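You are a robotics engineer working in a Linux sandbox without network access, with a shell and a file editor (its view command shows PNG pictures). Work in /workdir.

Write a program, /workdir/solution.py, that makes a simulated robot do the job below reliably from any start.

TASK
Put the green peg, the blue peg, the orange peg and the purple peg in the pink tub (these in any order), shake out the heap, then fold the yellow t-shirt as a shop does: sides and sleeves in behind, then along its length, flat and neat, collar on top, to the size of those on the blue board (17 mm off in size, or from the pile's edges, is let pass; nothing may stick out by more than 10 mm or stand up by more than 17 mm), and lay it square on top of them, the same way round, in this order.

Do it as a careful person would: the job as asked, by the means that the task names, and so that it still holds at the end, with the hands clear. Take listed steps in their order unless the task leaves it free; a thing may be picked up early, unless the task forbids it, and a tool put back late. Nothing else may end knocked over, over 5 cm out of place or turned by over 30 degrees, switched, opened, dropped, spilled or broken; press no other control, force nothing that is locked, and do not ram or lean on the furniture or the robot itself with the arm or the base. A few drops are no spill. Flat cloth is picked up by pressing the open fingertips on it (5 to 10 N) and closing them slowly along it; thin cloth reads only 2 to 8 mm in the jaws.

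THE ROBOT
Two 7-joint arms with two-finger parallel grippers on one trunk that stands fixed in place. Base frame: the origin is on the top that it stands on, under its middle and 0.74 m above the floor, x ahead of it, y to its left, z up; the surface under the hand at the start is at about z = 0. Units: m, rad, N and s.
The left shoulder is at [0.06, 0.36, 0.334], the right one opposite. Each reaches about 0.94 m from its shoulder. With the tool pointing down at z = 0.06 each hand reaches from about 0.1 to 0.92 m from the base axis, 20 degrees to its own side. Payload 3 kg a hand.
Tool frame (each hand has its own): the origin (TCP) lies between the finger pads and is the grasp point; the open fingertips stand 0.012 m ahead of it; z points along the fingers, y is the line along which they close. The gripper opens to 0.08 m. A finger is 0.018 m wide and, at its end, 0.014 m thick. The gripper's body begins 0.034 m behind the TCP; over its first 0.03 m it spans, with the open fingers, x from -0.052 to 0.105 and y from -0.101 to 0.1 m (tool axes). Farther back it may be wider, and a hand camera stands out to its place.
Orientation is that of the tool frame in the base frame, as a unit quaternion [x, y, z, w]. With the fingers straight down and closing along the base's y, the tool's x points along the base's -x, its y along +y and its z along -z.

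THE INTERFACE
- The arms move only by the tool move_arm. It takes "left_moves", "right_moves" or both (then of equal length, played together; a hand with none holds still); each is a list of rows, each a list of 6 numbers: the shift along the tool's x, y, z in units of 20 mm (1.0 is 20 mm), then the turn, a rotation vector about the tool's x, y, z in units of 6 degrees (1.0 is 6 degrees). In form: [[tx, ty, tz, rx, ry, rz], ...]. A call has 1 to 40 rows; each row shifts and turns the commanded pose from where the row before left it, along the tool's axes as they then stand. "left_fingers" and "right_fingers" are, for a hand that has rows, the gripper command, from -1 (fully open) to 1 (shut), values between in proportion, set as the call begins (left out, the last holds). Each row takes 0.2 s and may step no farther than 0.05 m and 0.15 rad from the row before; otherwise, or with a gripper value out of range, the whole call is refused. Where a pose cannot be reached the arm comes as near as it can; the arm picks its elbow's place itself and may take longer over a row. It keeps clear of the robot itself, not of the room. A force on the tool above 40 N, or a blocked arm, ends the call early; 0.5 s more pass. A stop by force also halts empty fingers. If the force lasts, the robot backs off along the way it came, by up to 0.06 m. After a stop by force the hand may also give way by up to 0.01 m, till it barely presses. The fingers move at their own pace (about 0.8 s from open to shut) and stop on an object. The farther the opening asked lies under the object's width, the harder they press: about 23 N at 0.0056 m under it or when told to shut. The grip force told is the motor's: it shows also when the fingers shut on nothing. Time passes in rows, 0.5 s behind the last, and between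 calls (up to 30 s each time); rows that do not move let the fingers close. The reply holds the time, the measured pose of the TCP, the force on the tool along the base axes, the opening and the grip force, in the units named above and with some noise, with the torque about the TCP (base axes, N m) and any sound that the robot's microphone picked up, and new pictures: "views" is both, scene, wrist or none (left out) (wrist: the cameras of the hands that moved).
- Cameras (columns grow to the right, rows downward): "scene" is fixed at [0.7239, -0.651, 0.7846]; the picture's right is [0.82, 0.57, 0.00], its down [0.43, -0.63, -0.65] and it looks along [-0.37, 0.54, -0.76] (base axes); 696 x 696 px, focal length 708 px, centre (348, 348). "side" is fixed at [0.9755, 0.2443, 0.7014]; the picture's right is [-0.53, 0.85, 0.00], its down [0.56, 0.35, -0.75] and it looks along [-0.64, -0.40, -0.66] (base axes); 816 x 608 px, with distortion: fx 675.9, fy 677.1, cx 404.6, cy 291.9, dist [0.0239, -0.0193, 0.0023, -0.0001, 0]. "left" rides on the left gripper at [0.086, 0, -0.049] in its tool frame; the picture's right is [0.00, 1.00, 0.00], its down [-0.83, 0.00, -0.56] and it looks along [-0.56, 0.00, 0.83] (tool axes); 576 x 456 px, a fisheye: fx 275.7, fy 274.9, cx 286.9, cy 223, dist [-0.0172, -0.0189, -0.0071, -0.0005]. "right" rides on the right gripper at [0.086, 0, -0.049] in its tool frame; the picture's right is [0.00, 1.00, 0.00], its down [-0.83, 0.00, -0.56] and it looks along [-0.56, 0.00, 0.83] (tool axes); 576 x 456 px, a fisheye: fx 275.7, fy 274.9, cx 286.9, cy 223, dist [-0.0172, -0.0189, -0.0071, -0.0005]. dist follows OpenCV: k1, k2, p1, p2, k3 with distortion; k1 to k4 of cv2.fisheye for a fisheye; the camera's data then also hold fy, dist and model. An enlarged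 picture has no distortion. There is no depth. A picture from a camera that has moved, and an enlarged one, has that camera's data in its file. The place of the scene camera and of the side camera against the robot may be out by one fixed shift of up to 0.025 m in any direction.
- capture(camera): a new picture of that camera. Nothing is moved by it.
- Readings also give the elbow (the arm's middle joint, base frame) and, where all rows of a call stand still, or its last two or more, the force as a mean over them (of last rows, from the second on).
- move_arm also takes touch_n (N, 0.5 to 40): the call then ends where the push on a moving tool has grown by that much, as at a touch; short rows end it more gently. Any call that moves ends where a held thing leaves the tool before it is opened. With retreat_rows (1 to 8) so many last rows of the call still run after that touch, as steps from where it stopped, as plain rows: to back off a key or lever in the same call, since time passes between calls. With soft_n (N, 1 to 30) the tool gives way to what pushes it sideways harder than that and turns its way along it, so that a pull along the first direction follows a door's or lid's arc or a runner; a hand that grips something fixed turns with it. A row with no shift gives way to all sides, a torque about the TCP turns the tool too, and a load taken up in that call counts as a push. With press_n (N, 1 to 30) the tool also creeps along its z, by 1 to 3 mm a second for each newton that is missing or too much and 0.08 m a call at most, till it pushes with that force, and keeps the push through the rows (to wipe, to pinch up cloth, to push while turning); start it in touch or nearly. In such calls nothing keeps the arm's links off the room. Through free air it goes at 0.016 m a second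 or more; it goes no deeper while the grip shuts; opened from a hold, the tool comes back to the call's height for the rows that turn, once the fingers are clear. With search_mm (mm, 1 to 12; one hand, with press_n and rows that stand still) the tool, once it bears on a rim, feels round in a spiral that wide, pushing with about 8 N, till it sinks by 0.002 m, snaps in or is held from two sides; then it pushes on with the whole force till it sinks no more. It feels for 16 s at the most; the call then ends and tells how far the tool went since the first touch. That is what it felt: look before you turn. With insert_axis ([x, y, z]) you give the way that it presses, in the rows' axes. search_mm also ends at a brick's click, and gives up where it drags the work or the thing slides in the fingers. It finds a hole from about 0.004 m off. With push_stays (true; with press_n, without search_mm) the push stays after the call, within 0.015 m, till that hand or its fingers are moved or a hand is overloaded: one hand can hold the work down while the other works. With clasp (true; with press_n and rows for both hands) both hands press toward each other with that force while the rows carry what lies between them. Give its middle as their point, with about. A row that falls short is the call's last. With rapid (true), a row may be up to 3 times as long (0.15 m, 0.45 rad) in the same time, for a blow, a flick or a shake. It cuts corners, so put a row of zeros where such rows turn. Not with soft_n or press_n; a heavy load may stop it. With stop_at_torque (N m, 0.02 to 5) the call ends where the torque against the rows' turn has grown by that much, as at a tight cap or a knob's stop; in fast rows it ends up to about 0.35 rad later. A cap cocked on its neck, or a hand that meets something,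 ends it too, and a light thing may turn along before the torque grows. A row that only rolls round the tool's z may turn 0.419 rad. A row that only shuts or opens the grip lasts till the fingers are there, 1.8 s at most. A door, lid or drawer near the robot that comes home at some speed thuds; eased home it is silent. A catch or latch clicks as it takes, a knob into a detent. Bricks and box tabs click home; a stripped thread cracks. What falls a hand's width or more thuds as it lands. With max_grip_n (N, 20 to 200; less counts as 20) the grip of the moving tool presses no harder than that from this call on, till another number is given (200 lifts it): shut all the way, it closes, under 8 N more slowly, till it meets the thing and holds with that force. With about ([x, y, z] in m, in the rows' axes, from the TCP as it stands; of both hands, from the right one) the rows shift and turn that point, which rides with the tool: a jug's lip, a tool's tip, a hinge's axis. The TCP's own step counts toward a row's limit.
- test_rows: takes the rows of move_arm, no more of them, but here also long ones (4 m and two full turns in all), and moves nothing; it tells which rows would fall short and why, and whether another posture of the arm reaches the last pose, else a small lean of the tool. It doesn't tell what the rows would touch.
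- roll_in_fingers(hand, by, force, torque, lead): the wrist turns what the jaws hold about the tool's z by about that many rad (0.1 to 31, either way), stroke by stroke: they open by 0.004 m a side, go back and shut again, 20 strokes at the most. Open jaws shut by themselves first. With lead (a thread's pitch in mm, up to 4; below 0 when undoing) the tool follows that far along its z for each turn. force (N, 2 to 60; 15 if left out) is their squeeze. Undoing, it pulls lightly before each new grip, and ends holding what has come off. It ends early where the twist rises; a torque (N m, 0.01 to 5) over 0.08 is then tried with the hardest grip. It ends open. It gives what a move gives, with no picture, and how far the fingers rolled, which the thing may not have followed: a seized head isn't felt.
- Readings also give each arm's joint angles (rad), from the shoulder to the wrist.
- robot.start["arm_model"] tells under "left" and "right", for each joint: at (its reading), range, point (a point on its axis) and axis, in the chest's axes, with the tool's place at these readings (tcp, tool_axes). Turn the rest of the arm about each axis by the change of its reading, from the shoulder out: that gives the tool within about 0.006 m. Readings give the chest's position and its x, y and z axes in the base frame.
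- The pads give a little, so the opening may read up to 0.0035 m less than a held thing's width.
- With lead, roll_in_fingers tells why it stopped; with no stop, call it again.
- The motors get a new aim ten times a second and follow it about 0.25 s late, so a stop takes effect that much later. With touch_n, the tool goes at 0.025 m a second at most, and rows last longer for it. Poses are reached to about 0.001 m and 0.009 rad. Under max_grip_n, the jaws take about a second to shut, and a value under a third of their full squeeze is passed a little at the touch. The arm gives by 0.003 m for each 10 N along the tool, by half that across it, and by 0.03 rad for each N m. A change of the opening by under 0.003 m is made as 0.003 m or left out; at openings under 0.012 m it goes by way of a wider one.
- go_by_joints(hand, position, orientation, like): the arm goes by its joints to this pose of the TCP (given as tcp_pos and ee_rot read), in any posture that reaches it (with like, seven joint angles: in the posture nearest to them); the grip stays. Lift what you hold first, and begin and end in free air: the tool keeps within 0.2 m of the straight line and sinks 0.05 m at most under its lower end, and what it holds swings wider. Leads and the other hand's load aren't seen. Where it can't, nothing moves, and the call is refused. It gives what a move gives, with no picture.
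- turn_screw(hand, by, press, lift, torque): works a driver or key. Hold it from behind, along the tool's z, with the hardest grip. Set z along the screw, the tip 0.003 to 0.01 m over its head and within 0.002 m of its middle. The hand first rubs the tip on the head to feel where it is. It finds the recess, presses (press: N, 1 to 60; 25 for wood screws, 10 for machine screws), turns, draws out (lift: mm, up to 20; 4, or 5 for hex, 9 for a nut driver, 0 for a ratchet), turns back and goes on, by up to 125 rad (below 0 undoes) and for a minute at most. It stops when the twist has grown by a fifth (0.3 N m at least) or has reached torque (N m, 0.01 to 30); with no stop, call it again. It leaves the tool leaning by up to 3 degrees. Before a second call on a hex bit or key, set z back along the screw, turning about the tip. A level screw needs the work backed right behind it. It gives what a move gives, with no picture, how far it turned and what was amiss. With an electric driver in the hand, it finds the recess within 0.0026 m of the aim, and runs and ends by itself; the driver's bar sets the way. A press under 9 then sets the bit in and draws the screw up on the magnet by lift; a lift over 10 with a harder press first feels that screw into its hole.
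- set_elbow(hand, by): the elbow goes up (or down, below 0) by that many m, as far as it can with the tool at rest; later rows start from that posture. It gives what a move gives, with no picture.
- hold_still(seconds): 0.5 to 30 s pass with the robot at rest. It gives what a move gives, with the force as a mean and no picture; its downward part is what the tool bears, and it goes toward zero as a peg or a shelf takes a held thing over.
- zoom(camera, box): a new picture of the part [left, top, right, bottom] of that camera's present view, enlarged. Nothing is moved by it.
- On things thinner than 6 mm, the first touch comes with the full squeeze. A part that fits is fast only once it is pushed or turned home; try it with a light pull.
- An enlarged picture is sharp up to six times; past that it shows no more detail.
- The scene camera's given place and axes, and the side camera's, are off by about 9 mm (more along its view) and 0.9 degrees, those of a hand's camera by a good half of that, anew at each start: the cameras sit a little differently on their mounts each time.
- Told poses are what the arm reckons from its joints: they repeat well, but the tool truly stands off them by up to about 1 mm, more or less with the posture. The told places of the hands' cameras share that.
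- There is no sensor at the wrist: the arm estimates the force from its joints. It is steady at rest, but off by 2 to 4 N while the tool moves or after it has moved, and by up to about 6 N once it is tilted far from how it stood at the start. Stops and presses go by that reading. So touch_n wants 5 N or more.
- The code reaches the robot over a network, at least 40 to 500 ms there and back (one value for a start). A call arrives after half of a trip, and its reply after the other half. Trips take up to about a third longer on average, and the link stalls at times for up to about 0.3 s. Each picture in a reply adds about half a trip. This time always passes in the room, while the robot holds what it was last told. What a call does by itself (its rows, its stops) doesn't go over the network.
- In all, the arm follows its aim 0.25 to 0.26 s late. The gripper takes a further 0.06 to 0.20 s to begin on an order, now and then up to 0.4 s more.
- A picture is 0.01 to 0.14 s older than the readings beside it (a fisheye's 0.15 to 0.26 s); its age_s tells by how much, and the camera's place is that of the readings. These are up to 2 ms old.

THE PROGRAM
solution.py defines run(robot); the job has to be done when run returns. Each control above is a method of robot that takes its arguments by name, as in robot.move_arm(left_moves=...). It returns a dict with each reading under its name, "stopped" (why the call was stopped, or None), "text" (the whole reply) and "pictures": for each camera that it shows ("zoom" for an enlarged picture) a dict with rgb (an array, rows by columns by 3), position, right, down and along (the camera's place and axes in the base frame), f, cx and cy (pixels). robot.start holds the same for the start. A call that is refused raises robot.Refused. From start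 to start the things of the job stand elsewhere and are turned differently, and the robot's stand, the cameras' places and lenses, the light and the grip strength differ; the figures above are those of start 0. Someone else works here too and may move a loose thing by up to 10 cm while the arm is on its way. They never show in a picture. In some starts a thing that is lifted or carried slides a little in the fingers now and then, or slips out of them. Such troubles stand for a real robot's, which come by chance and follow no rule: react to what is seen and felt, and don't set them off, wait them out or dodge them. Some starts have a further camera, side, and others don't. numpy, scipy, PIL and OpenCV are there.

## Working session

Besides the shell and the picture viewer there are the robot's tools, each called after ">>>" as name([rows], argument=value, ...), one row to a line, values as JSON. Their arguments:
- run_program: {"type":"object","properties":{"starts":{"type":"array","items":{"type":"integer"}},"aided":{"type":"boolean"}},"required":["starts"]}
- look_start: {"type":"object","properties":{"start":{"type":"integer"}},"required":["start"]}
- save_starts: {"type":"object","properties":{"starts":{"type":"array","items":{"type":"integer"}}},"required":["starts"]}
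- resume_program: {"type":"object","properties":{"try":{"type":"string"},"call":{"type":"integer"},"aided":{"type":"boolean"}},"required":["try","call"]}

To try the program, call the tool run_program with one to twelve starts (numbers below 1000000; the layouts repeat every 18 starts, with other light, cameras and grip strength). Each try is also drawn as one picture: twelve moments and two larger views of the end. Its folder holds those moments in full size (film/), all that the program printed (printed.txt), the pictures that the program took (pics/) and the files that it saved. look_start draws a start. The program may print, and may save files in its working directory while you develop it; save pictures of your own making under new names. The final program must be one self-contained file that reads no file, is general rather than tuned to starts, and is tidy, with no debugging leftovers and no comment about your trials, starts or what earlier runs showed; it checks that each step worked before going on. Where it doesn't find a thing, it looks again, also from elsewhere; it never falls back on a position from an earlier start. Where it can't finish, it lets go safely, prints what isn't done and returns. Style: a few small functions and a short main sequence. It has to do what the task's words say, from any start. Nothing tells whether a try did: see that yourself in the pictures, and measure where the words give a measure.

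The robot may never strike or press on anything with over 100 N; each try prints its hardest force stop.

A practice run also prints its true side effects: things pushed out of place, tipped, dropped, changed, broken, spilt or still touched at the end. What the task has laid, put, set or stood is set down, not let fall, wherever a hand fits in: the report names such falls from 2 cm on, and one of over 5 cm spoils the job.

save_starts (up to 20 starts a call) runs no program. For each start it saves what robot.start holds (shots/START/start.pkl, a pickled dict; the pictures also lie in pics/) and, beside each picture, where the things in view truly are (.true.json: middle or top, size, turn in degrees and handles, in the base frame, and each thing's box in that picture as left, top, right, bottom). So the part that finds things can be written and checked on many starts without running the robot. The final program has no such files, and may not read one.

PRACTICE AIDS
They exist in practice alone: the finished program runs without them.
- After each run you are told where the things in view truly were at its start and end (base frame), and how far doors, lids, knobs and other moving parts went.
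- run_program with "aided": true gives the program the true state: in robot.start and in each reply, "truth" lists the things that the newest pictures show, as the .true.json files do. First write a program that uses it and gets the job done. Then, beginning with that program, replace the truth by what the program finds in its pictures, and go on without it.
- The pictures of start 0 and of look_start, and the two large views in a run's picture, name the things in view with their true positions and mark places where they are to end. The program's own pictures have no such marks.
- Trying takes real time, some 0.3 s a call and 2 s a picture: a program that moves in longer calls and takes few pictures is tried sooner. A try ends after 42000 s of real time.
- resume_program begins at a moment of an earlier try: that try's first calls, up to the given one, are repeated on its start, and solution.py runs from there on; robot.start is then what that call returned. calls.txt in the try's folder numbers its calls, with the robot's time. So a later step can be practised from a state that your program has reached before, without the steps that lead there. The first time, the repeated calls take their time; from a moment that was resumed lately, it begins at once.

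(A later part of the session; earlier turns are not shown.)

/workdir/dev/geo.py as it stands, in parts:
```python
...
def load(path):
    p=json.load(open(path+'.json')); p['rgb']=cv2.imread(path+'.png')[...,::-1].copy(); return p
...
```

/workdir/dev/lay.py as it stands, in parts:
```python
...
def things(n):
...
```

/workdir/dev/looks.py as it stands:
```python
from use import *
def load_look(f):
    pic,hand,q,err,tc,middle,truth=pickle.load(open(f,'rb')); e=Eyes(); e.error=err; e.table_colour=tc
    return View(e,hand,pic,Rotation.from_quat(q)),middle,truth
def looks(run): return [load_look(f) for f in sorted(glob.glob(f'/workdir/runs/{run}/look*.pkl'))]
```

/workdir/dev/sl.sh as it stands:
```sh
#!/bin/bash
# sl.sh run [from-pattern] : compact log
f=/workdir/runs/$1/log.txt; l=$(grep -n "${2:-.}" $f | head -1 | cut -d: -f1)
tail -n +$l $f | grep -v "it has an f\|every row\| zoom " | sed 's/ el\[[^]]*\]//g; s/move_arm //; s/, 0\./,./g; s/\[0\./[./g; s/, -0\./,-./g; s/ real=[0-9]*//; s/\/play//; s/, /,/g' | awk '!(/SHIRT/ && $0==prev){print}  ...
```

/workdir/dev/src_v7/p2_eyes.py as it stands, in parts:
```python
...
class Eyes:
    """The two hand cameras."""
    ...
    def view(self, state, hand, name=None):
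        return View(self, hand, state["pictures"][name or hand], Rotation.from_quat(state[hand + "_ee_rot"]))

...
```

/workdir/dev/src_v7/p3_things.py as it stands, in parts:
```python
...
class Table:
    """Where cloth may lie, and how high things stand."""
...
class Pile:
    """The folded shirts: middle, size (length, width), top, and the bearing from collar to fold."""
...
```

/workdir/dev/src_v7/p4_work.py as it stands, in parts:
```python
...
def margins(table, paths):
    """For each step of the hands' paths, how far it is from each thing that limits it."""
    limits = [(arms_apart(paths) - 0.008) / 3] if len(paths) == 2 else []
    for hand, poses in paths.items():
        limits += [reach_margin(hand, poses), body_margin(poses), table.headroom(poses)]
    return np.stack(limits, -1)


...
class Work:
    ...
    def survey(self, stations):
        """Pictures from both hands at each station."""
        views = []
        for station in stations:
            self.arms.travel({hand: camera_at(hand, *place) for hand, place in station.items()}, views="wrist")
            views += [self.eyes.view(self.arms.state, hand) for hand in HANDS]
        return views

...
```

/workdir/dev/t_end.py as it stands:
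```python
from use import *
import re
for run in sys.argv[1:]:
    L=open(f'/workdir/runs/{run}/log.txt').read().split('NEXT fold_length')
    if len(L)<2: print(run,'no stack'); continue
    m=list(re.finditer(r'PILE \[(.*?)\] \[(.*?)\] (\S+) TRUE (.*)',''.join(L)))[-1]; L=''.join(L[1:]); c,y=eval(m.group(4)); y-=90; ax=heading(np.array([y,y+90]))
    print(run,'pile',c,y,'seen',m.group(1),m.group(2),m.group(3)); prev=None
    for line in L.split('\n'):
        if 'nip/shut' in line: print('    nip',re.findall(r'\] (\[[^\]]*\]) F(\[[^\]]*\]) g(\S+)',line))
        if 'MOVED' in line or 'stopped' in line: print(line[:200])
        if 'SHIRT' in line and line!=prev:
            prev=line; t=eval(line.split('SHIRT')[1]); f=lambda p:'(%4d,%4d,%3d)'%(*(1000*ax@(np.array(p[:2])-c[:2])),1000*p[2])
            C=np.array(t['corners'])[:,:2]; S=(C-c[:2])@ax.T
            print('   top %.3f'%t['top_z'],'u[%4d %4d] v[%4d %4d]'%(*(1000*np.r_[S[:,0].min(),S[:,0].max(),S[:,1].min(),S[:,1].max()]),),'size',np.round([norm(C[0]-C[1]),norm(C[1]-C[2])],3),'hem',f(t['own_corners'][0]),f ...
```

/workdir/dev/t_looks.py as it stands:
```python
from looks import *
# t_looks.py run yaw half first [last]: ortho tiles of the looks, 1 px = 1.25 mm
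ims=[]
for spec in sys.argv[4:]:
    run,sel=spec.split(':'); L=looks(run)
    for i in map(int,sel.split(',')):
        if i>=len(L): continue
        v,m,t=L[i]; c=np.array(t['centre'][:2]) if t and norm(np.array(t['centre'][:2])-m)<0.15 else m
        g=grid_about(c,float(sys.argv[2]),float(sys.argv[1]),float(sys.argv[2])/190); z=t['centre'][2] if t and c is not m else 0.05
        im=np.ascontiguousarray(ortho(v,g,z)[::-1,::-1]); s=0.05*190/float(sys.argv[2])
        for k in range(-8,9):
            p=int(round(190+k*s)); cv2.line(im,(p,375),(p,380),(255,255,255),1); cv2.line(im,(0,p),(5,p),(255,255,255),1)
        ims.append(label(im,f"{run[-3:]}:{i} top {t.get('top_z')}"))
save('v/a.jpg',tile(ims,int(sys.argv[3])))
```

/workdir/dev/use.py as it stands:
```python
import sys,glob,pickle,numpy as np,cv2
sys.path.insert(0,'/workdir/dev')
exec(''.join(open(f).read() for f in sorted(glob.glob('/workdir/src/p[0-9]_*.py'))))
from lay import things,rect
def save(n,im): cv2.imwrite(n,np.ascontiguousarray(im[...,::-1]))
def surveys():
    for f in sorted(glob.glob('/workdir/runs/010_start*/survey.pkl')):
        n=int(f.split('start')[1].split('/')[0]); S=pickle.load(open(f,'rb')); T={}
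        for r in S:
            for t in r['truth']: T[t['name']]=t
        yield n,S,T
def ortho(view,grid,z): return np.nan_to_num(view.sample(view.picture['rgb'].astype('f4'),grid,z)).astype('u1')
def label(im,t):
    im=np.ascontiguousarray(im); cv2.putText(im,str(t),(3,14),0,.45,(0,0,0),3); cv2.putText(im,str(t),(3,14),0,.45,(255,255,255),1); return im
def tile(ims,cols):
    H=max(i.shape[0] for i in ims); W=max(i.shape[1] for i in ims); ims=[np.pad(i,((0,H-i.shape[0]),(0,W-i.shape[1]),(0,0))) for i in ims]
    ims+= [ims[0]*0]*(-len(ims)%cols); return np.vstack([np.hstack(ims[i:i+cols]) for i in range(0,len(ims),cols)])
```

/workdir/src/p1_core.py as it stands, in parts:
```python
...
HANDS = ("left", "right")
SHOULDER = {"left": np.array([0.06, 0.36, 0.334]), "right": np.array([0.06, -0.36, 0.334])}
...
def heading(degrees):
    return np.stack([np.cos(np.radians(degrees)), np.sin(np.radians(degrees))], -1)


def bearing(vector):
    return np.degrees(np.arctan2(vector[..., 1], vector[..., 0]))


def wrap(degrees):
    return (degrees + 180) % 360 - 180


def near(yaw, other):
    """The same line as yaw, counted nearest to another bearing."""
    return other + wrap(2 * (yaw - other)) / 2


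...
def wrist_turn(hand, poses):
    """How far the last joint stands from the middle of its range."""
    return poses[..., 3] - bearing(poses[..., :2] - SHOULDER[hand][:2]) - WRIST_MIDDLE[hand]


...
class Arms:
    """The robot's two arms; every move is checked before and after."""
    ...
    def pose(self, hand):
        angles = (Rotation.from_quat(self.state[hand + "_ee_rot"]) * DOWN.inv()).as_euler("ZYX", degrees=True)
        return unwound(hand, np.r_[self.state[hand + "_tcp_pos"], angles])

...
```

```bash
cd /workdir/dev; python3 t_looks.py 45 0.17 3 021_start216:8 021_start218:8 021_start220:8 021_start225:8 021_start229:8 018_start182:10; cd ..; for r in 021_start216 021_start220 020_start202 020_start207; do grep -A3 "PLAN" runs/$r/log.txt | grep "left \[\|right \[" | tail -2 | sed 's/, /,/g; s/0\././g'; done; python3 dev/t_end.py 021_start216 | head -3; ls runs/020_start202/pics | tail -12 | tr '\n' ' '; ls runs/021_start220/pics | tail -40 | grep -v json | tr '\n' ' '
```

```text
       left [[.339,.018,.1,-50,-6,0],[.339,.018,.012,-50,-16,0],[.339,.018,.08,-50,-9,-1],[.339,.018,.3,-48,4,-4],[.241,.117,.3,-46,5,-16],[.142,.217,.3,-47,29,-40],[.145,.219,.26,-53,30,-52],[.183,.255,.21,-52,24,-49],[.221,.291,.161,-48,19,-42],[.259,.327,.112,-47,13,-38],[.292,.358,.085,-47,11,-36],[.321,.386,.085,-47,11,-36],[.321,.386,.172,-47,10,-35]]
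       right [[.421,-.081,.1,130,-34,0],[.421,-.081,.012,130,-22,0],[.421,-.081,.08,130,-31,-1],[.421,-.081,.3,129,-40,-3],[.326,.022,.3,129,-39,-9],[.231,.124,.3,130,-42,-25],[.233,.126,.26,131,-39,-24],[.271,.162,.21,132,-38,-23],[.309,.198,.161,132,-38,-20],[.347,.234,.112,133,-36,-17],[.38,.265,.085,133,-35,-16],[.409,.293,.085,133,-35,-15],[.443,.256,.172,133,-35,-15]]
       left [[.338,-.022,.1,-47,-3,0],[.338,-.022,.012,-47,-12,0],[.338,-.022,.08,-47,-4,-1],[.338,-.022,.3,-45,6,-5],[.189,.055,.3,-54,12,-18],[.04,.132,.3,-63,15,-22],[.043,.133,.26,-65,23,-18],[.088,.16,.21,-53,41,-34],[.134,.186,.161,-61,34,-41],[.179,.212,.112,-61,23,-39],[.218,.234,.085,-61,17,-36],[.253,.254,.085,-60,15,-36],[.253,.254,.172,-60,12,-35]]
       right [[.433,-.123,.1,133,-31,0],[.433,-.123,.012,133,-22,0],[.433,-.123,.08,133,-29,0],[.433,-.123,.3,133,-37,-3],[.271,-.056,.3,127,-39,-4],[.109,.012,.3,121,-57,18],[.111,.014,.26,116,-71,18],[.157,.04,.21,107,-57,2],[.202,.066,.161,112,-48,-9],[.248,.092,.112,117,-41,-13],[.287,.114,.085,119,-38,-14],[.322,.134,.085,119,-37,-15],[.347,.091,.172,120,-36,-15]]
       left [[.328,-.018,.1,-226,21,0],[.328,-.018,.012,-226,21,0],[.328,-.018,.08,-226,21,1],[.328,-.018,.3,-220,20,8],[.182,.062,.3,-212,-7,44],[.037,.141,.3,-238,-48,50],[.039,.143,.26,-241,-50,49],[.085,.169,.21,-239,-45,47],[.13,.195,.161,-235,-41,46],[.176,.221,.112,-227,-40,34],[.215,.244,.08,-219,-43,34],[.25,.264,.08,-224,-46,31],[.25,.264,.172,-233,-49,32]]
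       right [[.428,-.122,.1,134,-21,0],[.428,-.122,.012,134,-21,0],[.428,-.122,.08,134,-21,0],[.428,-.122,.3,134,-21,-2],[.268,-.053,.3,122,-27,-7],[.109,.017,.3,119,-45,4],[.111,.018,.26,121,-47,5],[.157,.044,.21,117,-43,-9],[.202,.07,.161,118,-37,-13],[.248,.097,.112,119,-38,-14],[.287,.119,.08,120,-42,-14],[.321,.139,.08,121,-46,-13],[.346,.096,.172,120,-32,-12]]
       left [[.326,.027,.1,-39,-17,0],[.326,.027,.012,-39,-14,0],[.326,.027,.08,-39,-17,0],[.326,.027,.3,-38,-15,0],[.227,.134,.297,-34,8,-24],[.127,.24,.294,-39,51,-42],[.129,.242,.254,-39,55,-42],[.164,.28,.207,-40,46,-42],[.198,.317,.16,-41,36,-45],[.233,.354,.112,-42,26,-46],[.263,.387,.085,-42,23,-47],[.291,.417,.085,-43,21,-47],[.291,.417,.172,-43,20,-47]]
       right [[.441,-.067,.1,141,-18,0],[.441,-.067,.012,141,-18,0],[.441,-.067,.08,141,-18,0],[.441,-.067,.3,140,-21,0],[.339,.036,.297,137,-32,-6],[.236,.14,.294,136,-47,-9],[.238,.142,.254,137,-50,-8],[.273,.179,.207,137,-40,-10],[.307,.216,.16,136,-30,-12],[.342,.254,.112,136,-28,-11],[.372,.287,.085,137,-26,-10],[.399,.316,.085,137,-26,-10],[.436,.282,.172,137,-25,-9]]
021_start216 no stack
132_left.json 132_left.png 132_right.json 132_right.png 132_scene.json 132_scene.png 133_left.json 133_left.png 133_right.json 133_right.png 133_scene.json 133_scene.png 130_right.png 130_scene.png 131_left.png 131_right.png 131_scene.png 132_left.png 132_right.png 132_scene.png 133_left.png 133_right.png 133_scene.png 135_left.png 135_right.png 136_zoom.png 137_left.png 137_right.png 137_scene.png 138_left.png 138_right.png 138_scene.png 
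```

View /workdir/dev/v/a.jpg

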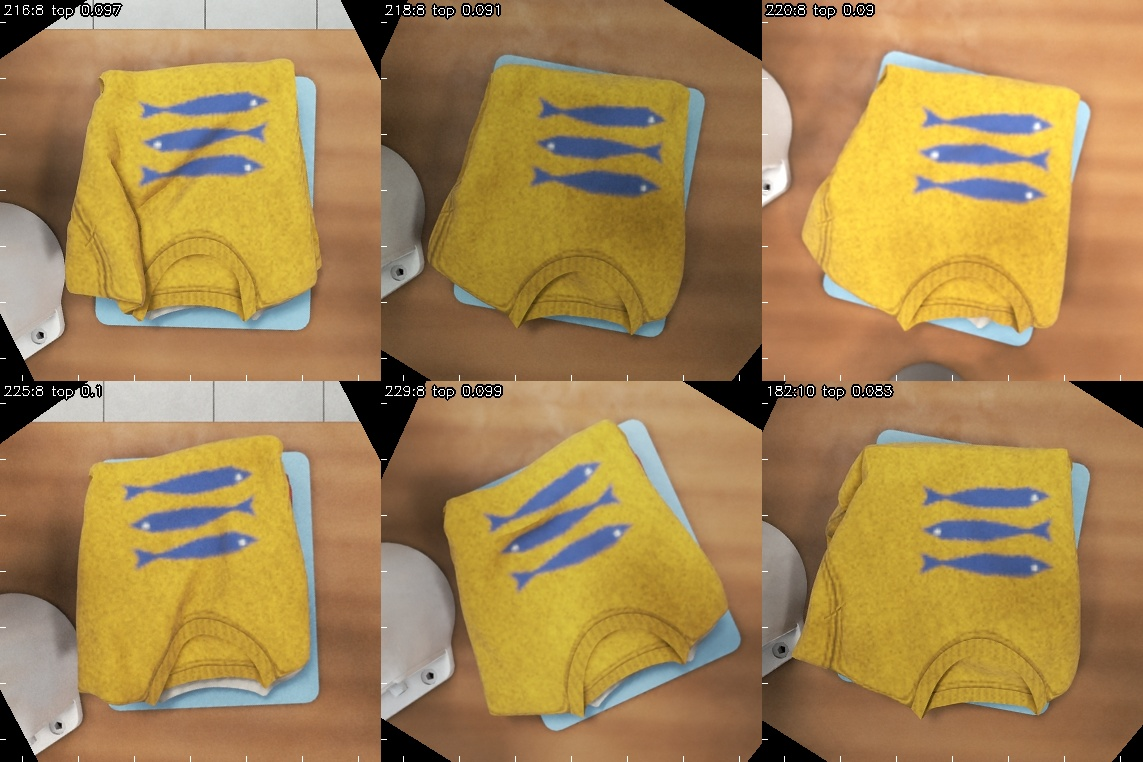

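```bash
cd /workdir/dev
cat use.py; cat fk7.py; cat lay.py | head -30; python3 - <<'E'
from use import *
import lay
E
ls ../shots | tr '\n' ' '
```

```text
import sys,glob,pickle,numpy as np,cv2
sys.path.insert(0,'/workdir/dev')
exec(''.join(open(f).read() for f in sorted(glob.glob('/workdir/src/p[0-9]_*.py'))))
from lay import things,rect
def save(n,im): cv2.imwrite(n,np.ascontiguousarray(im[...,::-1]))
def surveys():
    for f in sorted(glob.glob('/workdir/runs/010_start*/survey.pkl')):
        n=int(f.split('start')[1].split('/')[0]); S=pickle.load(open(f,'rb')); T={}
        for r in S:
            for t in r['truth']: T[t['name']]=t
        yield n,S,T
def ortho(view,grid,z): return np.nan_to_num(view.sample(view.picture['rgb'].astype('f4'),grid,z)).astype('u1')
def label(im,t):
    im=np.ascontiguousarray(im); cv2.putText(im,str(t),(3,14),0,.45,(0,0,0),3); cv2.putText(im,str(t),(3,14),0,.45,(255,255,255),1); return im
def tile(ims,cols):
    H=max(i.shape[0] for i in ims); W=max(i.shape[1] for i in ims); ims=[np.pad(i,((0,H-i.shape[0]),(0,W-i.shape[1]),(0,0))) for i in ims]
    ims+= [ims[0]*0]*(-len(ims)%cols); return np.vstack([np.hstack(ims[i:i+cols]) for i in range(0,len(ims),cols)])
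s=open('/workdir/solution.py').read()+'''
_pl=Bot.play
def pl(s,paths,fingers=None,tag='',**kw):
    r=_pl(s,paths,fingers,tag,**kw); t=[t for t in r['truth'] if t['name']=='yellow t-shirt'][0]
    f=lambda *q:[[*UV(*p),0] for p in q]
    if tag=='put': t['own_corners']=[[*(UV(0.2,-0.39)-dirv(8)*0.15),0],[*(UV(0.2,-0.39)+dirv(8)*0.15),0]]
    if tag=='lay': t['own_corners']=f((0.45,-0.17),(0.45,-0.49),(0.13,-0.55),(0.13,-0.11)); t['neck']=[*UV(0,-0.33),0]
    return r
Bot.play=pl
'''
open('/tmp/sol_fk.py','w').write(s)
f=open('/workdir/dev/fake.py').read().replace('/workdir/solution.py','/tmp/sol_fk.py').replace("M['run'](Robot())","r=Robot(); [t for t in r.start['truth'] if t['name']=='yellow t-shirt'][0]['own_corners']=[[0.358, -0.211, 0.008], [0.564, 0.03, 0.002]]; M['run'](r)")
exec(f)
import json,glob,numpy as np,cv2,pickle
def things(n):
    d={}
    for f in glob.glob(f'/workdir/shots/{n}/pics/*.true.json'):
        for t in json.load(open(f))['things']: d[t['name']]=t
    for f in glob.glob('/workdir/runs/004_start*/survey.pkl'):
        if int(f.split('start')[1].split('/')[0])%18==n:
            for r in pickle.load(open(f,'rb')):
                for t in r['truth']: d[t['name']]=t
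    return d
def rect(t):
    a=np.radians(t['yaw']); e=np.array([np.cos(a),np.sin(a)]); f=np.array([-e[1],e[0]]); c=np.array(t['centre'][:2]); s=t['size']
    return np.array([c+e*s[0]/2*i+f*s[1]/2*j for i,j in((1,1),(1,-1),(-1,-1),(-1,1))])
if __name__=='__main__':
    uv=lambda p:np.array([p[...,0]+p[...,1],p[...,1]-p[...,0]]).T/2**.5
    for n in range(18):
        T=things(n); s=f'{n:2d}'
        if n==5: continue
        for k in('pink tub','washing basin','laundry board'):
            if k not in T: s+=f' | {k[-5:]} ?'; continue
            q=uv(rect(T[k])); two=q[np.argsort(q[:,1])][(slice(0,2) if k[0]=='l' else slice(2,4))]; two=two[np.argsort(two[:,0])]
            s+=f" | {k[-5:]} "+' '.join(f'({a:.3f},{b:.3f})' for a,b in two)
        print(s)
0 1 10 11 12 13 14 15 16 17 2 3 4 5 6 7 8 9 
```

```bash
cd /workdir/dev; cat > t_geo.py <<'E'
from use import *
for n in range(18):
    T=things(n); t=[t for k,t in T.items() if k.startswith('folded') and t['centre'][2]>0.03]
    if not t: print(n,list(T)); continue
    t=t[0]; c=np.array(t['centre'][:2]); y=near(t['yaw']-90,40) if n!=5 else t['yaw']-90; ax=heading(np.array([y,y+90])); f=lambda p:(ax@(np.array(p[:2])-c)).round(3)
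    b=T.get('washing basin'); tb=T.get('pink tub')
    print(n,c,'%.0f'%y,'base',f([.06,.36]),'mast',f([0,0]),'rbase',f([.06,-.36]),'basin',b and f(b['centre']),'tub',tb and f(tb['centre']))
E
python3 t_geo.py; cat t_arm.py | head -40; python3 - <<'E'
import pickle
s=pickle.load(open('/workdir/shots/0/start.pkl','rb')); import json; print(json.dumps(s['arm_model']['left'],default=lambda a:a.tolist()))
E
```

```text
0 [0.262 0.258] 45 base [-0.071  0.215] mast [-0.368  0.003] rbase [-0.58  -0.294] basin [ 0.021 -0.69 ] tub [-0.202 -0.614]
1 ['green peg', 'tub', 'blue peg', 'orange peg', 'purple peg', 'yellow t-shirt', 'pink tub', 'washing basin']
2 ['green peg', 'tub', 'blue peg', 'orange peg', 'purple peg', 'yellow t-shirt', 'pink tub']
3 [0.168 0.155] 29 base [0.005 0.232] mast [-0.222 -0.054] rbase [-0.344 -0.398] basin [ 0.265 -0.577] tub [ 0.025 -0.617]
4 [0.174 0.136] 31 base [0.018 0.251] mast [-0.219 -0.027] rbase [-0.353 -0.366] basin [ 0.224 -0.623] tub [ 0.016 -0.659]
5 ['green peg', 'tub', 'blue peg', 'orange peg', 'purple peg', 'yellow t-shirt', 'washing basin', 'pink tub']
6 [0.264 0.242] 48 base [-0.049  0.231] mast [-0.356  0.034] rbase [-0.584 -0.251] basin [-0.014 -0.648] tub [-0.214 -0.581]
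7 [0.266 0.24 ] 43 base [-0.069  0.228] mast [-0.358  0.006] rbase [-0.56  -0.298] basin None tub [-0.176 -0.605]
8 [0.17  0.152] 27 base [-0.004  0.235] mast [-0.22  -0.058] rbase [-0.33  -0.406] basin [ 0.29  -0.669] tub [ 0.06  -0.671]
9 ['green peg', 'tub', 'blue peg', 'orange peg', 'purple peg', 'yellow t-shirt', 'pink tub', 'washing basin']
10 ['green peg', 'tub', 'blue peg', 'orange peg', 'purple peg', 'yellow t-shirt', 'pink tub']
11 [0.214 0.203] 71 base [0.098 0.197] mast [-0.262  0.136] rbase [-0.582 -0.038] basin [-0.231 -0.621] tub [-0.388 -0.504]
12 [0.232 0.199] 43 base [-0.016  0.235] mast [-0.305  0.013] rbase [-0.507 -0.292] basin [ 0.118 -0.614] tub [-0.104 -0.644]
13 [0.237 0.233] 71 base [0.062 0.209] mast [-0.297  0.148] rbase [-0.618 -0.026] basin [-0.258 -0.606] tub [-0.431 -0.491]
14 ['green peg', 'tub', 'blue peg', 'orange peg', 'purple peg', 'yellow t-shirt', 'pink tub', 'washing basin']
15 ['green peg', 'tub', 'blue peg', 'orange peg', 'purple peg', 'yellow t-shirt', 'pink tub']
16 [0.237 0.216] 67 base [0.063 0.219] mast [-0.291  0.134] rbase [-0.599 -0.062] basin None tub [-0.364 -0.535]
17 [0.202 0.201] 24 base [-0.065  0.203] mast [-0.266 -0.101] rbase [-0.358 -0.455] basin None tub [ 0.122 -0.628]
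from use import *
for n,S,T in surveys():
    if n not in (108,111): continue
    for r in S:
        a=Arms(type('R',(),{'start':r}))
        for h in HANDS:
            p=a.pose(h)[None]; w,e,b,t=arm_joints(h,p); q=r[h+'_joint angles']
            print(h,p[0].round(2),'elbow err',np.round(e[0]+SHOULDER[h]-r[h+'_elbow'],3),'bend %.0f/%.0f'%(b[0],np.degrees(q[5])),'turn %.0f (%.0f) q7 %.0f'%(t[0],wrist_turn(h,p)[0],np.degrees(q[6])+45))
{"at": [0.48799, 0.23928, 0.08762, 1.91218, -0.02496, 0.991, 0.58783], "range": [[-2.86234, 2.86234], [-1.72788, 1.72788], [-2.86234, 2.86234], [0.10472, 3.03687], [-2.86234, 2.86234], [-0.57596, 3.12414], [-3.64774, 2.07694]], "point": [[0.06, 0.36, 0.0], [0.06, 0.36, 0.0], [0.1262, 0.3249, 0.307], [0.1933, 0.2811, 0.2875], [0.4996, 0.0799, 0.1462], [0.4996, 0.0799, 0.1462], [0.5729, 0.0311, 0.0393]], "axis": [[0.0, 0.0, -1.0], [0.4689, 0.8833, 0.0], [-0.2094, 0.1111, -0.9715], [0.5422, 0.84, -0.0207], [-0.6967, 0.4632, 0.5477], [0.5537, 0.8327, 0.0001], [-0.0002, 0.0001, 1.0]], "slides": [false, false, false, false, false, false, false], "tcp": [0.5729, 0.0311, -0.0607], "tool_axes": [[-1.0, -0.001, -0.0002], [-0.001, 1.0, -0.0001], [0.0002, -0.0001, -1.0]]}
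```

```bash
cd /workdir/dev; cat > t_hor.py <<'E'
from use import *
SV={n%18:S for n,S,T in surveys()}
for f in sorted(glob.glob('/workdir/runs/019_start*/survey.pkl')): SV.setdefault(int(f.split('start')[1].split('/')[0])%18,pickle.load(open(f,'rb')))
print(sorted(SV))
G={}
for n,S in sorted(SV.items()):
    e=Eyes(); V=[e.view(r,h) for r in S for h in HANDS]; pile=Pile(V); tab=Table(V,pile); G[n]=(pile.middle,pile.yaw,pile.size,tab.room,tab.height)
pickle.dump(G,open('geo.pkl','wb'))
E
OMP_NUM_THREADS=1 python3 t_hor.py; cat > geo2.py <<'E'
from use import *
def layout(n):
    m,y,s,room,height=pickle.load(open('/workdir/dev/geo.pkl','rb'))[n]; p=Pile.__new__(Pile); p.middle,p.yaw,p.size=m,y,np.array([0.229,0.189]); t=Table.__new__(Table); t.room,t.height=room,height; return p,t
LAYOUTS=sorted(pickle.load(open('/workdir/dev/geo.pkl','rb')))
E
cat > t_hor2.py <<'E'
from geo2 import *
for n in LAYOUTS:
    if n==5: continue
    pile,tab=layout(n); ax=heading(np.array([pile.yaw,pile.yaw+90])); print(n,'yaw %.0f'%pile.yaw,'base',(ax@(SHOULDER['left'][:2]-pile.middle)).round(3))
    for cam in (-1,1):
        s='   cam '+('out' if cam<0 else 'in ')
        for u,z in ((-0.09,0.29),(-0.09,0.255),(-0.04,0.205),(0.0,0.165),(0.04,0.12),(0.086,0.083)):
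            Y,P,R=np.meshgrid(np.arange(-15,16,5),np.arange(-60,50,3),np.arange(-90,91,5),indexing='ij'); Y,P,R=Y.ravel(),P.ravel(),R.ravel()
            xy=pile.middle+np.array([u,0.073])@ax
            poses=np.c_[np.tile([*xy,z],(len(Y),1)),pile.yaw+90*cam+Y,cam*P,cam*R]; poses[:,3]+=wrap(wrist_turn('left',poses))-wrist_turn('left',poses)
            ok=margins(tab,{'left':poses}).min(1)>0.002
            if not ok.any(): s+=' | none'; continue
            i=np.argmax(np.where(ok,P-0.01*abs(R)-0.02*abs(Y),-999)); s+=' | p%3d r%3d y%3d'%(P[i],R[i],Y[i])
        print(s)
E
OMP_NUM_THREADS=1 python3 t_hor2.py
```

```text
[0, 1, 2, 3, 4, 5, 6, 7, 8, 9, 10, 11, 12, 13, 14, 16]
0 yaw 44 base [-0.079  0.218]
   cam out | p 48 r 90 y-10 | p 48 r 90 y-10 | p 48 r 80 y -5 | p 48 r 65 y  0 | p 48 r 50 y  0 | p 48 r 35 y  0
   cam in  | p 42 r-85 y  0 | p 42 r-85 y  0 | p 48 r-90 y 15 | p  3 r-90 y 15 | p 48 r 45 y-10 | p 48 r 35 y  0
1 yaw 62 base [0.054 0.187]
   cam out | p 48 r-50 y-15 | p 42 r-50 y-10 | p 33 r-65 y-10 | p  0 r-60 y 15 | none | none
   cam in  | p 48 r-35 y  0 | p 48 r-40 y  0 | p 48 r-60 y  0 | p 12 r-80 y-15 | none | none
2 yaw 35 base [-0.053  0.221]
   cam out | p 48 r-75 y  0 | p 48 r 90 y-15 | p 48 r 85 y-15 | p 48 r 65 y-10 | p 48 r 55 y  0 | p 48 r 40 y  0
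   cam in  | p 48 r-75 y  0 | p 48 r-80 y  0 | p 48 r-90 y  5 | p 39 r-90 y 10 | p 48 r 45 y-15 | p 48 r 40 y -5
3 yaw 27 base [0.004 0.231]
   cam out | p 48 r-55 y  0 | p 45 r-55 y  0 | p 36 r-75 y  0 | p  0 r 70 y-15 | p  0 r 55 y-15 | p 48 r 60 y-10
   cam in  | p 48 r-55 y  0 | p 48 r-60 y  0 | p 48 r-75 y  0 | p 48 r-85 y  0 | p-30 r-50 y 15 | p-33 r 15 y  5
4 yaw 30 base [0.011 0.257]
   cam out | p 48 r-50 y  0 | p 48 r-55 y  0 | p 48 r 85 y-10 | p 48 r 70 y-15 | p 48 r 60 y-10 | p 48 r 55 y  0
   cam in  | p 48 r-50 y  0 | p 48 r-55 y  0 | p 48 r-70 y  0 | p 48 r-75 y  0 | p-21 r-50 y 15 | p-30 r 10 y  0
6 yaw 47 base [-0.052  0.229]
   cam out | p 48 r-75 y  0 | p 48 r 90 y-10 | p 48 r 70 y-15 | p 48 r 65 y -5 | p 48 r 55 y  0 | p 48 r 40 y  0
   cam in  | p 48 r-75 y  0 | p 48 r-75 y  0 | p  0 r-70 y 15 | p 48 r-90 y 10 | p-33 r 15 y 10 | p 48 r 35 y-10
7 yaw 42 base [-0.069  0.23 ]
   cam out | p 48 r-80 y  0 | p 48 r 90 y -5 | p 48 r 75 y -5 | p 48 r 65 y  0 | p 48 r 50 y  0 | p 48 r 35 y  0
   cam in  | p 48 r-80 y  0 | p 48 r-80 y  0 | p-15 r-70 y 15 | p 48 r-85 y 15 | p 48 r 45 y-15 | p 48 r 35 y -5
8 yaw 25 base [-0.007  0.235]
   cam out | p 48 r-60 y  0 | p 45 r-60 y  0 | p 36 r-80 y  0 | p 48 r 85 y-15 | p 48 r 60 y-10 | p 48 r 60 y  0
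   cam in  | p 48 r-60 y  0 | p 48 r-60 y  0 | p 48 r-75 y  0 | p 48 r-85 y  0 | p-33 r-45 y 15 | p-33 r 10 y 10
9 yaw 47 base [-0.073  0.2  ]
   cam out | p-15 r-60 y 15 | p-15 r-60 y 15 | p 48 r 85 y-15 | p 48 r 65 y -5 | p 48 r 50 y  0 | p 48 r 35 y  0
   cam in  | p 30 r-85 y  0 | p 30 r-85 y  0 | p 30 r-90 y 15 | p-42 r 15 y  0 | p 48 r 45 y-10 | p 48 r 35 y  0
10 yaw 37 base [-0.043  0.249]
   cam out | p 48 r-70 y  0 | p 48 r 90 y-10 | p 48 r 80 y -5 | p 48 r 70 y  0 | p 48 r 55 y  0 | p 48 r 40 y  0
   cam in  | p 48 r-70 y  0 | p 48 r-70 y  0 | p 48 r-85 y  0 | p 48 r-90 y  0 | p-30 r 15 y  5 | p 48 r 35 y-15
11 yaw 70 base [0.088 0.199]
   cam out | p 48 r-30 y -5 | p 45 r-40 y-10 | p 27 r-85 y 10 | p 27 r-80 y 10 | p-21 r-50 y 15 | p-48 r-15 y 10
   cam in  | p 48 r-30 y  0 | p 48 r-30 y  0 | p 48 r-55 y-10 | p 48 r-85 y 10 | p-21 r-50 y 15 | none
12 yaw 41 base [-0.021  0.24 ]
   cam out | p 48 r-65 y  0 | p 45 r-65 y  0 | p 48 r 85 y-15 | p 48 r 65 y-15 | p 48 r 60 y -5 | p 48 r 50 y  0
   cam in  | p 48 r-65 y  0 | p 48 r-65 y  0 | p 48 r-80 y  0 | p 48 r-85 y  0 | p-30 r-55 y 15 | p 48 r 40 y-15
13 yaw 70 base [0.07  0.201]
   cam out | p 48 r-35 y -5 | p 45 r-45 y-10 | p 27 r-85 y 10 | p 27 r-60 y 15 | p-27 r-50 y 15 | p-45 r 25 y-10
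   cam in  | p 48 r-35 y  0 | p 48 r-35 y  0 | p 48 r-65 y-15 | p 48 r-90 y  5 | p-27 r-50 y 15 | none
14 yaw 43 base [0.035 0.207]
   cam out | p 48 r-50 y-10 | p 45 r-55 y-10 | p 36 r-65 y  0 | p-24 r-50 y 15 | p-30 r 55 y-15 | p -9 r 65 y-15
   cam in  | p 48 r-45 y  0 | p 48 r-50 y  0 | p 48 r-65 y  0 | p 48 r-85 y  0 | p-39 r-45 y 15 | none
16 yaw 66 base [0.058 0.221]
   cam out | p 48 r-35 y  0 | p 45 r-45 y -5 | p 30 r-85 y 10 | p 30 r-60 y 15 | p-24 r-50 y 15 | p-24 r 50 y-15
   cam in  | p 48 r-35 y  0 | p 48 r-40 y  0 | p 48 r-80 y 15 | p 48 r-90 y  5 | p-24 r-50 y 15 | none
```

```bash
cd /workdir/dev; cat > t_hor3.py <<'E'
from geo2 import *
for n in (9,0,2,12,3,14,13,1):
    pile,tab=layout(n); ax=heading(np.array([pile.yaw,pile.yaw+90])); print(n,'yaw %.0f'%pile.yaw,'base',(ax@(SHOULDER['left'][:2]-pile.middle)).round(3))
    for p in (-40,-30,-20,-10,0,10,25):
        s='   p%3d'%p
        for u,z in ((-0.09,0.29),(-0.09,0.255),(-0.04,0.205),(0.0,0.165),(0.04,0.12),(0.086,0.083)):
            Y,R=np.meshgrid(np.arange(-15,16,5),np.arange(-90,91,3),indexing='ij'); Y,R=Y.ravel(),R.ravel()
            xy=pile.middle+np.array([u,0.073])@ax
            poses=np.c_[np.tile([*xy,z],(len(Y),1)),pile.yaw-90+Y,-p+0*R,-R]; poses[:,3]+=wrap(wrist_turn('left',poses))-wrist_turn('left',poses)
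            ok=margins(tab,{'left':poses}).min(1)>0.0
            f=lambda k:'%3d'%R[k][np.argmin(abs(R[k]))] if k.any() else '  .'
            s+=' | '+f(ok&(R<=0))+' '+f(ok&(R>=0))
        print(s)
E
OMP_NUM_THREADS=1 python3 t_hor3.py
```

```text
9 yaw 47 base [-0.073  0.2  ]
   p-40 |   0   0 |  -6   . |   .  24 |   .  21 |   .   3 |   0   0
   p-30 | -30   . | -33   . |   .  42 |   .  36 |   .  27 |   .   6
   p-20 | -51   . | -51   . |   .  51 |   .  42 |   .  36 |   .  24
   p-10 |   .   . |   .   . |   .  60 |   .  48 |   .  39 |   .  30
   p  0 |   .   . |   .   . |   .  63 |   .  54 |   .  42 |   .  33
   p 10 |   .   . |   .   . |   .  66 |   .  54 |   .  45 |   .  33
   p 25 |   .   . |   .   . |   .  69 |   .  57 |   .  45 |   .  33
0 yaw 44 base [-0.079  0.218]
   p-40 |   0   0 |   0   0 |   0   0 |   0   0 |   0   0 |   0   0
   p-30 |   0   0 | -12  15 |   .  30 |   .  27 |   .  18 |   0   0
   p-20 | -27  60 | -36  60 |   .  42 |   .  36 |   .  30 |   .  18
   p-10 | -42   . | -51   . |   .  51 |   .  42 |   .  36 |   .  24
   p  0 | -51   . |   .   . |   .  57 |   .  48 |   .  39 |   .  27
   p 10 |   .   . |   .   . |   .  60 |   .  51 |   .  42 |   .  30
   p 25 |   .  87 |   .  87 |   .  63 |   .  54 |   .  42 |   .  30
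2 yaw 35 base [-0.053  0.221]
   p-40 |   0   0 |   0   0 |   0   0 | -33   3 |   0   0 |   0   0
   p-30 |   0   0 |   0   0 | -45  33 |   .  30 |   .  24 |   .   6
   p-20 |  -6   . | -27   . |   .  51 |   .  42 |   .  33 |   .  24
   p-10 | -24   . | -54   . |   .  60 |   .  48 |   .  39 |   .  30
   p  0 | -36   . | -57   . |   .  63 |   .  54 |   .  45 |   .  33
   p 10 | -45   . | -54   . |   .  69 |   .  57 |   .  48 |   .  36
   p 25 | -54   . | -60   . |   .  72 |   .  60 |   .  48 |   .  36
12 yaw 41 base [-0.021  0.24 ]
   p-40 |   0   0 |   0   0 |   0   0 |   0   0 |   0   0 |   0   0
   p-30 |   0   0 |   0   0 | -18  24 | -39  27 | -51  21 |   .   6
   p-20 |   0   0 |  -9  87 | -39  54 | -57  42 |   .  36 |   .  24
   p-10 |  -9   . | -24   . | -90  63 | -66  54 |   .  42 |   .  33
   p  0 | -21   . | -33   . |   .  69 |   .  57 |   .  48 |   .  36
   p 10 | -30   . | -51   . |   .  72 |   .  63 |   .  51 |   .  39
   p 25 | -39   . | -48  90 | -78  75 |   .  66 |   .  54 |   .  42
3 yaw 27 base [0.004 0.231]
   p-40 |   0   0 |   0   0 |   0   0 |   0   0 |  -6   6 |   0   0
   p-30 |   0   0 |   0   0 | -21  54 | -39  39 | -51  33 |   .  21
   p-20 |   0   0 |  -9   . | -51  72 | -72  54 |   .  45 |   .  33
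   p-10 |  -9   . | -21   . | -54   . | -69  63 |   .  51 |   .  39
   p  0 | -18   . | -30   . | -54   . | -69  66 |   .  54 |   .  45
   p 10 | -24   . | -36   . | -57   . |   .   . |   .  57 |   .  45
   p 25 | -33   . | -39   . | -60   . |   .   . |   .   . |   .  48
14 yaw 43 base [0.035 0.207]
   p-40 |   0   0 |   0   0 |   0   0 | -27  54 | -39  36 |   .  21
   p-30 |   0   0 |   0   0 | -24   . | -42   . | -54  51 |   .  36
   p-20 |   0   0 |  -9   . | -36   . | -87   . |   .   . |   .  45
   p-10 |  -9   . | -21   . | -57   . |   .   . |   .   . |   .  57
   p  0 | -15   . | -24   . | -57   . |   .   . |   .   . |   .  66
   p 10 | -21   . | -30   . | -57   . |   .   . |   .   . |   .   .
   p 25 | -27   . | -33   . | -54   . |   .   . |   .   . |   .   .
13 yaw 70 base [0.07  0.201]
   p-40 |   0   0 |   0   0 |   0   0 | -21   . | -33   . |   .   .
   p-30 |   0   0 |   0   0 | -15   . | -36   . | -48   . |   .   .
   p-20 |   0   0 |   0   0 | -30   . | -45   . | -54   . |   .   .
   p-10 |  -3   . | -15   . | -36   . | -48   . |   .   . |   .   .
   p  0 | -12   . | -18   . | -39   . | -54   . |   .   . |   .   .
   p 10 | -15   . | -21   . | -42   . | -57   . |   .   . |   .   .
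   p 25 | -18   . | -75   . | -72   . | -57   . |   .   . |   .   .
1 yaw 62 base [0.054 0.187]
   p-40 |   0   0 |   0   0 |  -6   . | -33   . |   .   . |   .   .
   p-30 |   0   0 |   0   0 | -27   . | -45   . |   .   . |   .   .
   p-20 |   0   0 |  -9   . | -36   . | -51   . |   .   . |   .   .
   p-10 |  -9   . | -21   . | -42   . | -57   . |   .   . |   .   .
   p  0 | -15   . | -24   . | -45   . | -60   . |   .   . |   .   .
   p 10 | -18   . | -27   . | -66   . |   .   . |   .   . |   .   .
   p 25 | -21   . | -30   . | -60   . |   .   . |   .   . |   .   .
```

```bash
cd /workdir/dev; python3 - <<'E'
from use import *
import json
s=pickle.load(open('/workdir/shots/0/start.pkl','rb')); m=s['arm_model']['right']; print(json.dumps({k:m[k] for k in('at','range','axis')},default=lambda a:a.tolist()))
for n,S,T in list(surveys())[:2]:
    for r in S:
        a=Arms(type('R',(),{'start':r}))
        for h in HANDS:
            p=a.pose(h); b=bearing(p[:2]-SHOULDER[h][:2]); print(h,p.round(2).tolist(),np.round(r[h+'_joint angles'],2).tolist(),np.radians([-b,p[3]-b]).round(2))
E
./sl.sh 022_start237 "NEXT fold_length" | cut -c1-420 | head -24;  ./sl.sh 022_start238 "NEXT fold_length" | cut -c1-420 | grep -v SHIRT | sed -n '8,30p'
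```

```text
{"at": [-0.03142, -0.65642, 0.06824, 2.77839, 0.048, 1.01892, -0.00279], "range": [[-2.86234, 2.86234], [-1.72788, 1.72788], [-2.86234, 2.86234], [0.10472, 3.03687], [-2.86234, 2.86234], [-0.57596, 3.12414], [-3.64774, 2.07694]], "axis": [[0.0, 0.0, 1.0], [0.0314, 0.9995, 0.0], [-0.61, 0.0191, 0.7922], [-0.0228, 0.9989, -0.0416], [0.8516, -0.0025, -0.5241], [0.0024, 1.0, -0.0008], [0.0002, -0.0008, -1.0]]}
left [0.43, 0.22, 0.63, -0.12, 17.95, -0.02] [0.33, -0.18, -0.03, 1.46, 0.11, 2.16, 0.35] [0.37 0.36]
right [0.43, -0.3, 0.63, -0.26, 17.83, -0.16] [-0.01, -0.24, 0.12, 1.52, 0.07, 2.17, 0.13] [-0.16 -0.17]
left [0.56, 0.12, 0.34, -179.64, 20.15, 0.06] [0.6, -0.14, -0.12, 2.29, -0.28, 0.69, -2.47] [ 0.45 -2.68]
right [0.46, -0.43, 0.35, 90.11, 17.9, 0.18] [0.13, -0.46, -0.17, 2.5, -0.43, 1.12, -1.4] [0.18 1.75]
left [0.44, 0.33, 0.38, -90.17, 11.78, -0.1] [0.33, -0.53, -0.13, 2.45, -0.28, 1.28, -1.26] [ 0.09 -1.49]
right [0.6, -0.16, 0.34, 180.08, 20.04, -0.22] [0.53, -0.08, -0.15, 2.24, -0.22, 0.67, -2.62] [-0.36  2.79]
left [0.48, 0.54, 0.42, 19.87, 22.08, 0.24] [-0.1, -0.08, -0.29, 1.87, -0.04, 1.73, -0.03] [-0.41 -0.06]
right [0.52, 0.04, 0.29, 29.89, 15.16, -0.23] [0.73, 0.38, -0.04, 1.62, 0.06, 1.4, 0.15] [-0.71 -0.19]
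left [0.52, -0.02, 0.29, -29.88, 15.19, 0.35] [0.46, 0.35, 0.24, 1.68, -0.04, 1.38, 0.19] [0.68 0.16]
right [0.39, -0.48, 0.37, -19.99, 22.06, 0.33] [0.21, -0.45, -0.5, 2.33, -0.15, 1.6, 0.17] [0.36 0.01]
left [0.43, 0.22, 0.63, -0.02, 18.06, -0.12] [0.32, -0.18, -0.01, 1.46, 0.11, 2.16, 0.35] [0.36 0.36]
right [0.43, -0.3, 0.63, -0.02, 17.95, -0.12] [0.06, -0.23, 0.06, 1.51, 0.06, 2.17, 0.14] [-0.16 -0.16]
left [0.56, 0.12, 0.34, -179.94, 20.15, -0.34] [0.59, -0.14, -0.11, 2.29, -0.28, 0.7, -2.47] [ 0.45 -2.69]
right [0.46, -0.43, 0.35, 89.9, 17.82, -0.1] [0.19, -0.47, -0.23, 2.51, -0.46, 1.13, -1.37] [0.18 1.75]
left [0.44, 0.33, 0.38, -90.26, 11.53, -0.19] [0.3, -0.53, -0.11, 2.45, -0.26, 1.27, -1.28] [ 0.09 -1.49]
right [0.6, -0.16, 0.34, 179.9, 19.81, 0.1] [0.6, -0.08, -0.22, 2.23, -0.23, 0.68, -2.6] [-0.36  2.78]
left [0.48, 0.54, 0.42, 20.1, 21.85, 0.25] [-0.13, -0.08, -0.26, 1.88, -0.04, 1.72, -0.03] [-0.41 -0.06]
right [0.52, 0.03, 0.29, 30.3, 14.75, 0.06] [0.83, 0.37, -0.15, 1.64, 0.09, 1.39, 0.12] [-0.71 -0.18]
left [0.52, -0.02, 0.29, -29.83, 14.94, -0.17] [0.44, 0.34, 0.27, 1.69, -0.04, 1.38, 0.19] [0.68 0.16]
right [0.39, -0.48, 0.37, -20.23, 22.11, -0.2] [0.3, -0.47, -0.56, 2.32, -0.18, 1.62, 0.22] [0.35 0.  ]
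99 pinch/nip/shut t=291.1  | l3 [.3326,-.0197,.0168] [134,22,0] F[.5,2.9,5.2] g0.0059 19.4 | r3 [.4334,-.1226,.0184] [134,-20,0] F[1.4,.4,10.1] g0.0072 7.3
100 fold_length/lay_down/follow t=293.9  | l9 [.318,-.0548,.1786] [134,27,0] F[.9,-.2,.9] g0.0058 18.3 | r9 [.4158,-.1587,.1772] [133,-27,0] F[.8,2.2,.5] g0.0066 5.6
101 lay_down/lay_down/follow t=296.4  | l7 [.4333,.0546,.0318] [134,25,0] F[1.6,1.5,.9] g0.0058 18.9 | r7 [.5329,-.0495,.0331] [134,-18,0] F[1.3,1.4,.8] g0.0066 6.1
102 lay_down/lay_down/follow t=299.3  | l10 [.4636,.0818,.1204] [134,22,-1] F[2.1,.8,-.7] g0.0198 0.0 | r10 [.5626,-.0221,.1214] [134,-19,0] F[1.4,.5,.2] g0.0196 0.0
      MOVED washing basin [.687,-.283,.03] [.689,-.28,.03] 140.0 0
103 look/go/travel t=302.0  | l33 [.4791,.2799,.1991] [-161,16,-1] F[2.8,1.4,-.6] g0.0198 0.0 | r33 [.5414,-.0139,.2309] [106,-7,0] F[1.4,2.3,-3.2] g0.0196 0.2
       ['left hand out of reach,approached as far as the arm can: row 10 (row 10: joint 5,6 at its end (1 is at the shoulder); short by 0.007 m and 0.052 rad)']
104 set_elbow go/travel/raise_elbows t=303.1 
       ['left hand out of reach,approached as far as the arm can: row 1']
105 look/go/travel t=304.0  | l24 [.4792,.2872,.2028] [-158,17,0] F[.5,3.6,-.2] g0.0198 0.0 | r24 [.5405,-.0129,.2355] [104,-6,0] F[.7,.7,-1.4] g0.0196 0.1
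       ['left hand out of reach,approached as far as the arm can: row 1 (row 1: joint 5,6 at its end (1 is at the shoulder); short by 0.008 m and 0.052 rad)']
106 set_elbow go/travel/raise_elbows t=305.1 
       ['left hand out of reach,approached as far as the arm can: row 1']
107 look/go/travel t=305.9  | l24 [.4793,.2911,.2033] [-157,17,0] F[.1,2.2,-.4] g0.0198 0.0 | r24 [.5403,-.0135,.2384] [103,-6,0] F[1.2,-.1,-2.5] g0.0196 0.0
       ['left hand out of reach,approached as far as the arm can: row 1 (row 1: joint 5,6 at its end (1 is at the shoulder); short by 0.007 m and 0.052 rad)']
108 set_elbow go/travel/raise_elbows t=307.1 
       ['left hand out of reach,approached as far as the arm can: row 1']
109 look/go/travel t=307.9  | l23 [.4797,.2951,.2043] [-155,17,0] F[.4,.9,-.8] g0.0198 0.1 | r23 [.5381,-.0125,.2407] [103,-5,0] F[1.9,1.5,-1.6] g0.0196 0.0
       ['left hand out of reach,approached as far as the arm can: row 1 (row 1: joint 5,6 at its end (1 is at the shoulder); short by 0.016 m and 0.105 rad)']
110 set_elbow go/travel/raise_elbows t=309.0 
       ['left hand out of reach,approached as far as the arm can: row 1']
111 look/go/travel t=309.9  | l23 [.4799,.3002,.2061] [-154,17,1] F[.3,1.8,.8] g0.0198 0.0 | r23 [.5377,-.0119,.2456] [101,-4,0] F[1.6,-.2,-1.6] g0.0196 0.0
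       ['left hand out of reach,approached as far as the arm can: row 1 (row 1: joint 5,6 at its end (1 is at the shoulder); short by 0.014 m and 0.087 rad)']tail: invalid number of lines: ‘+’
```

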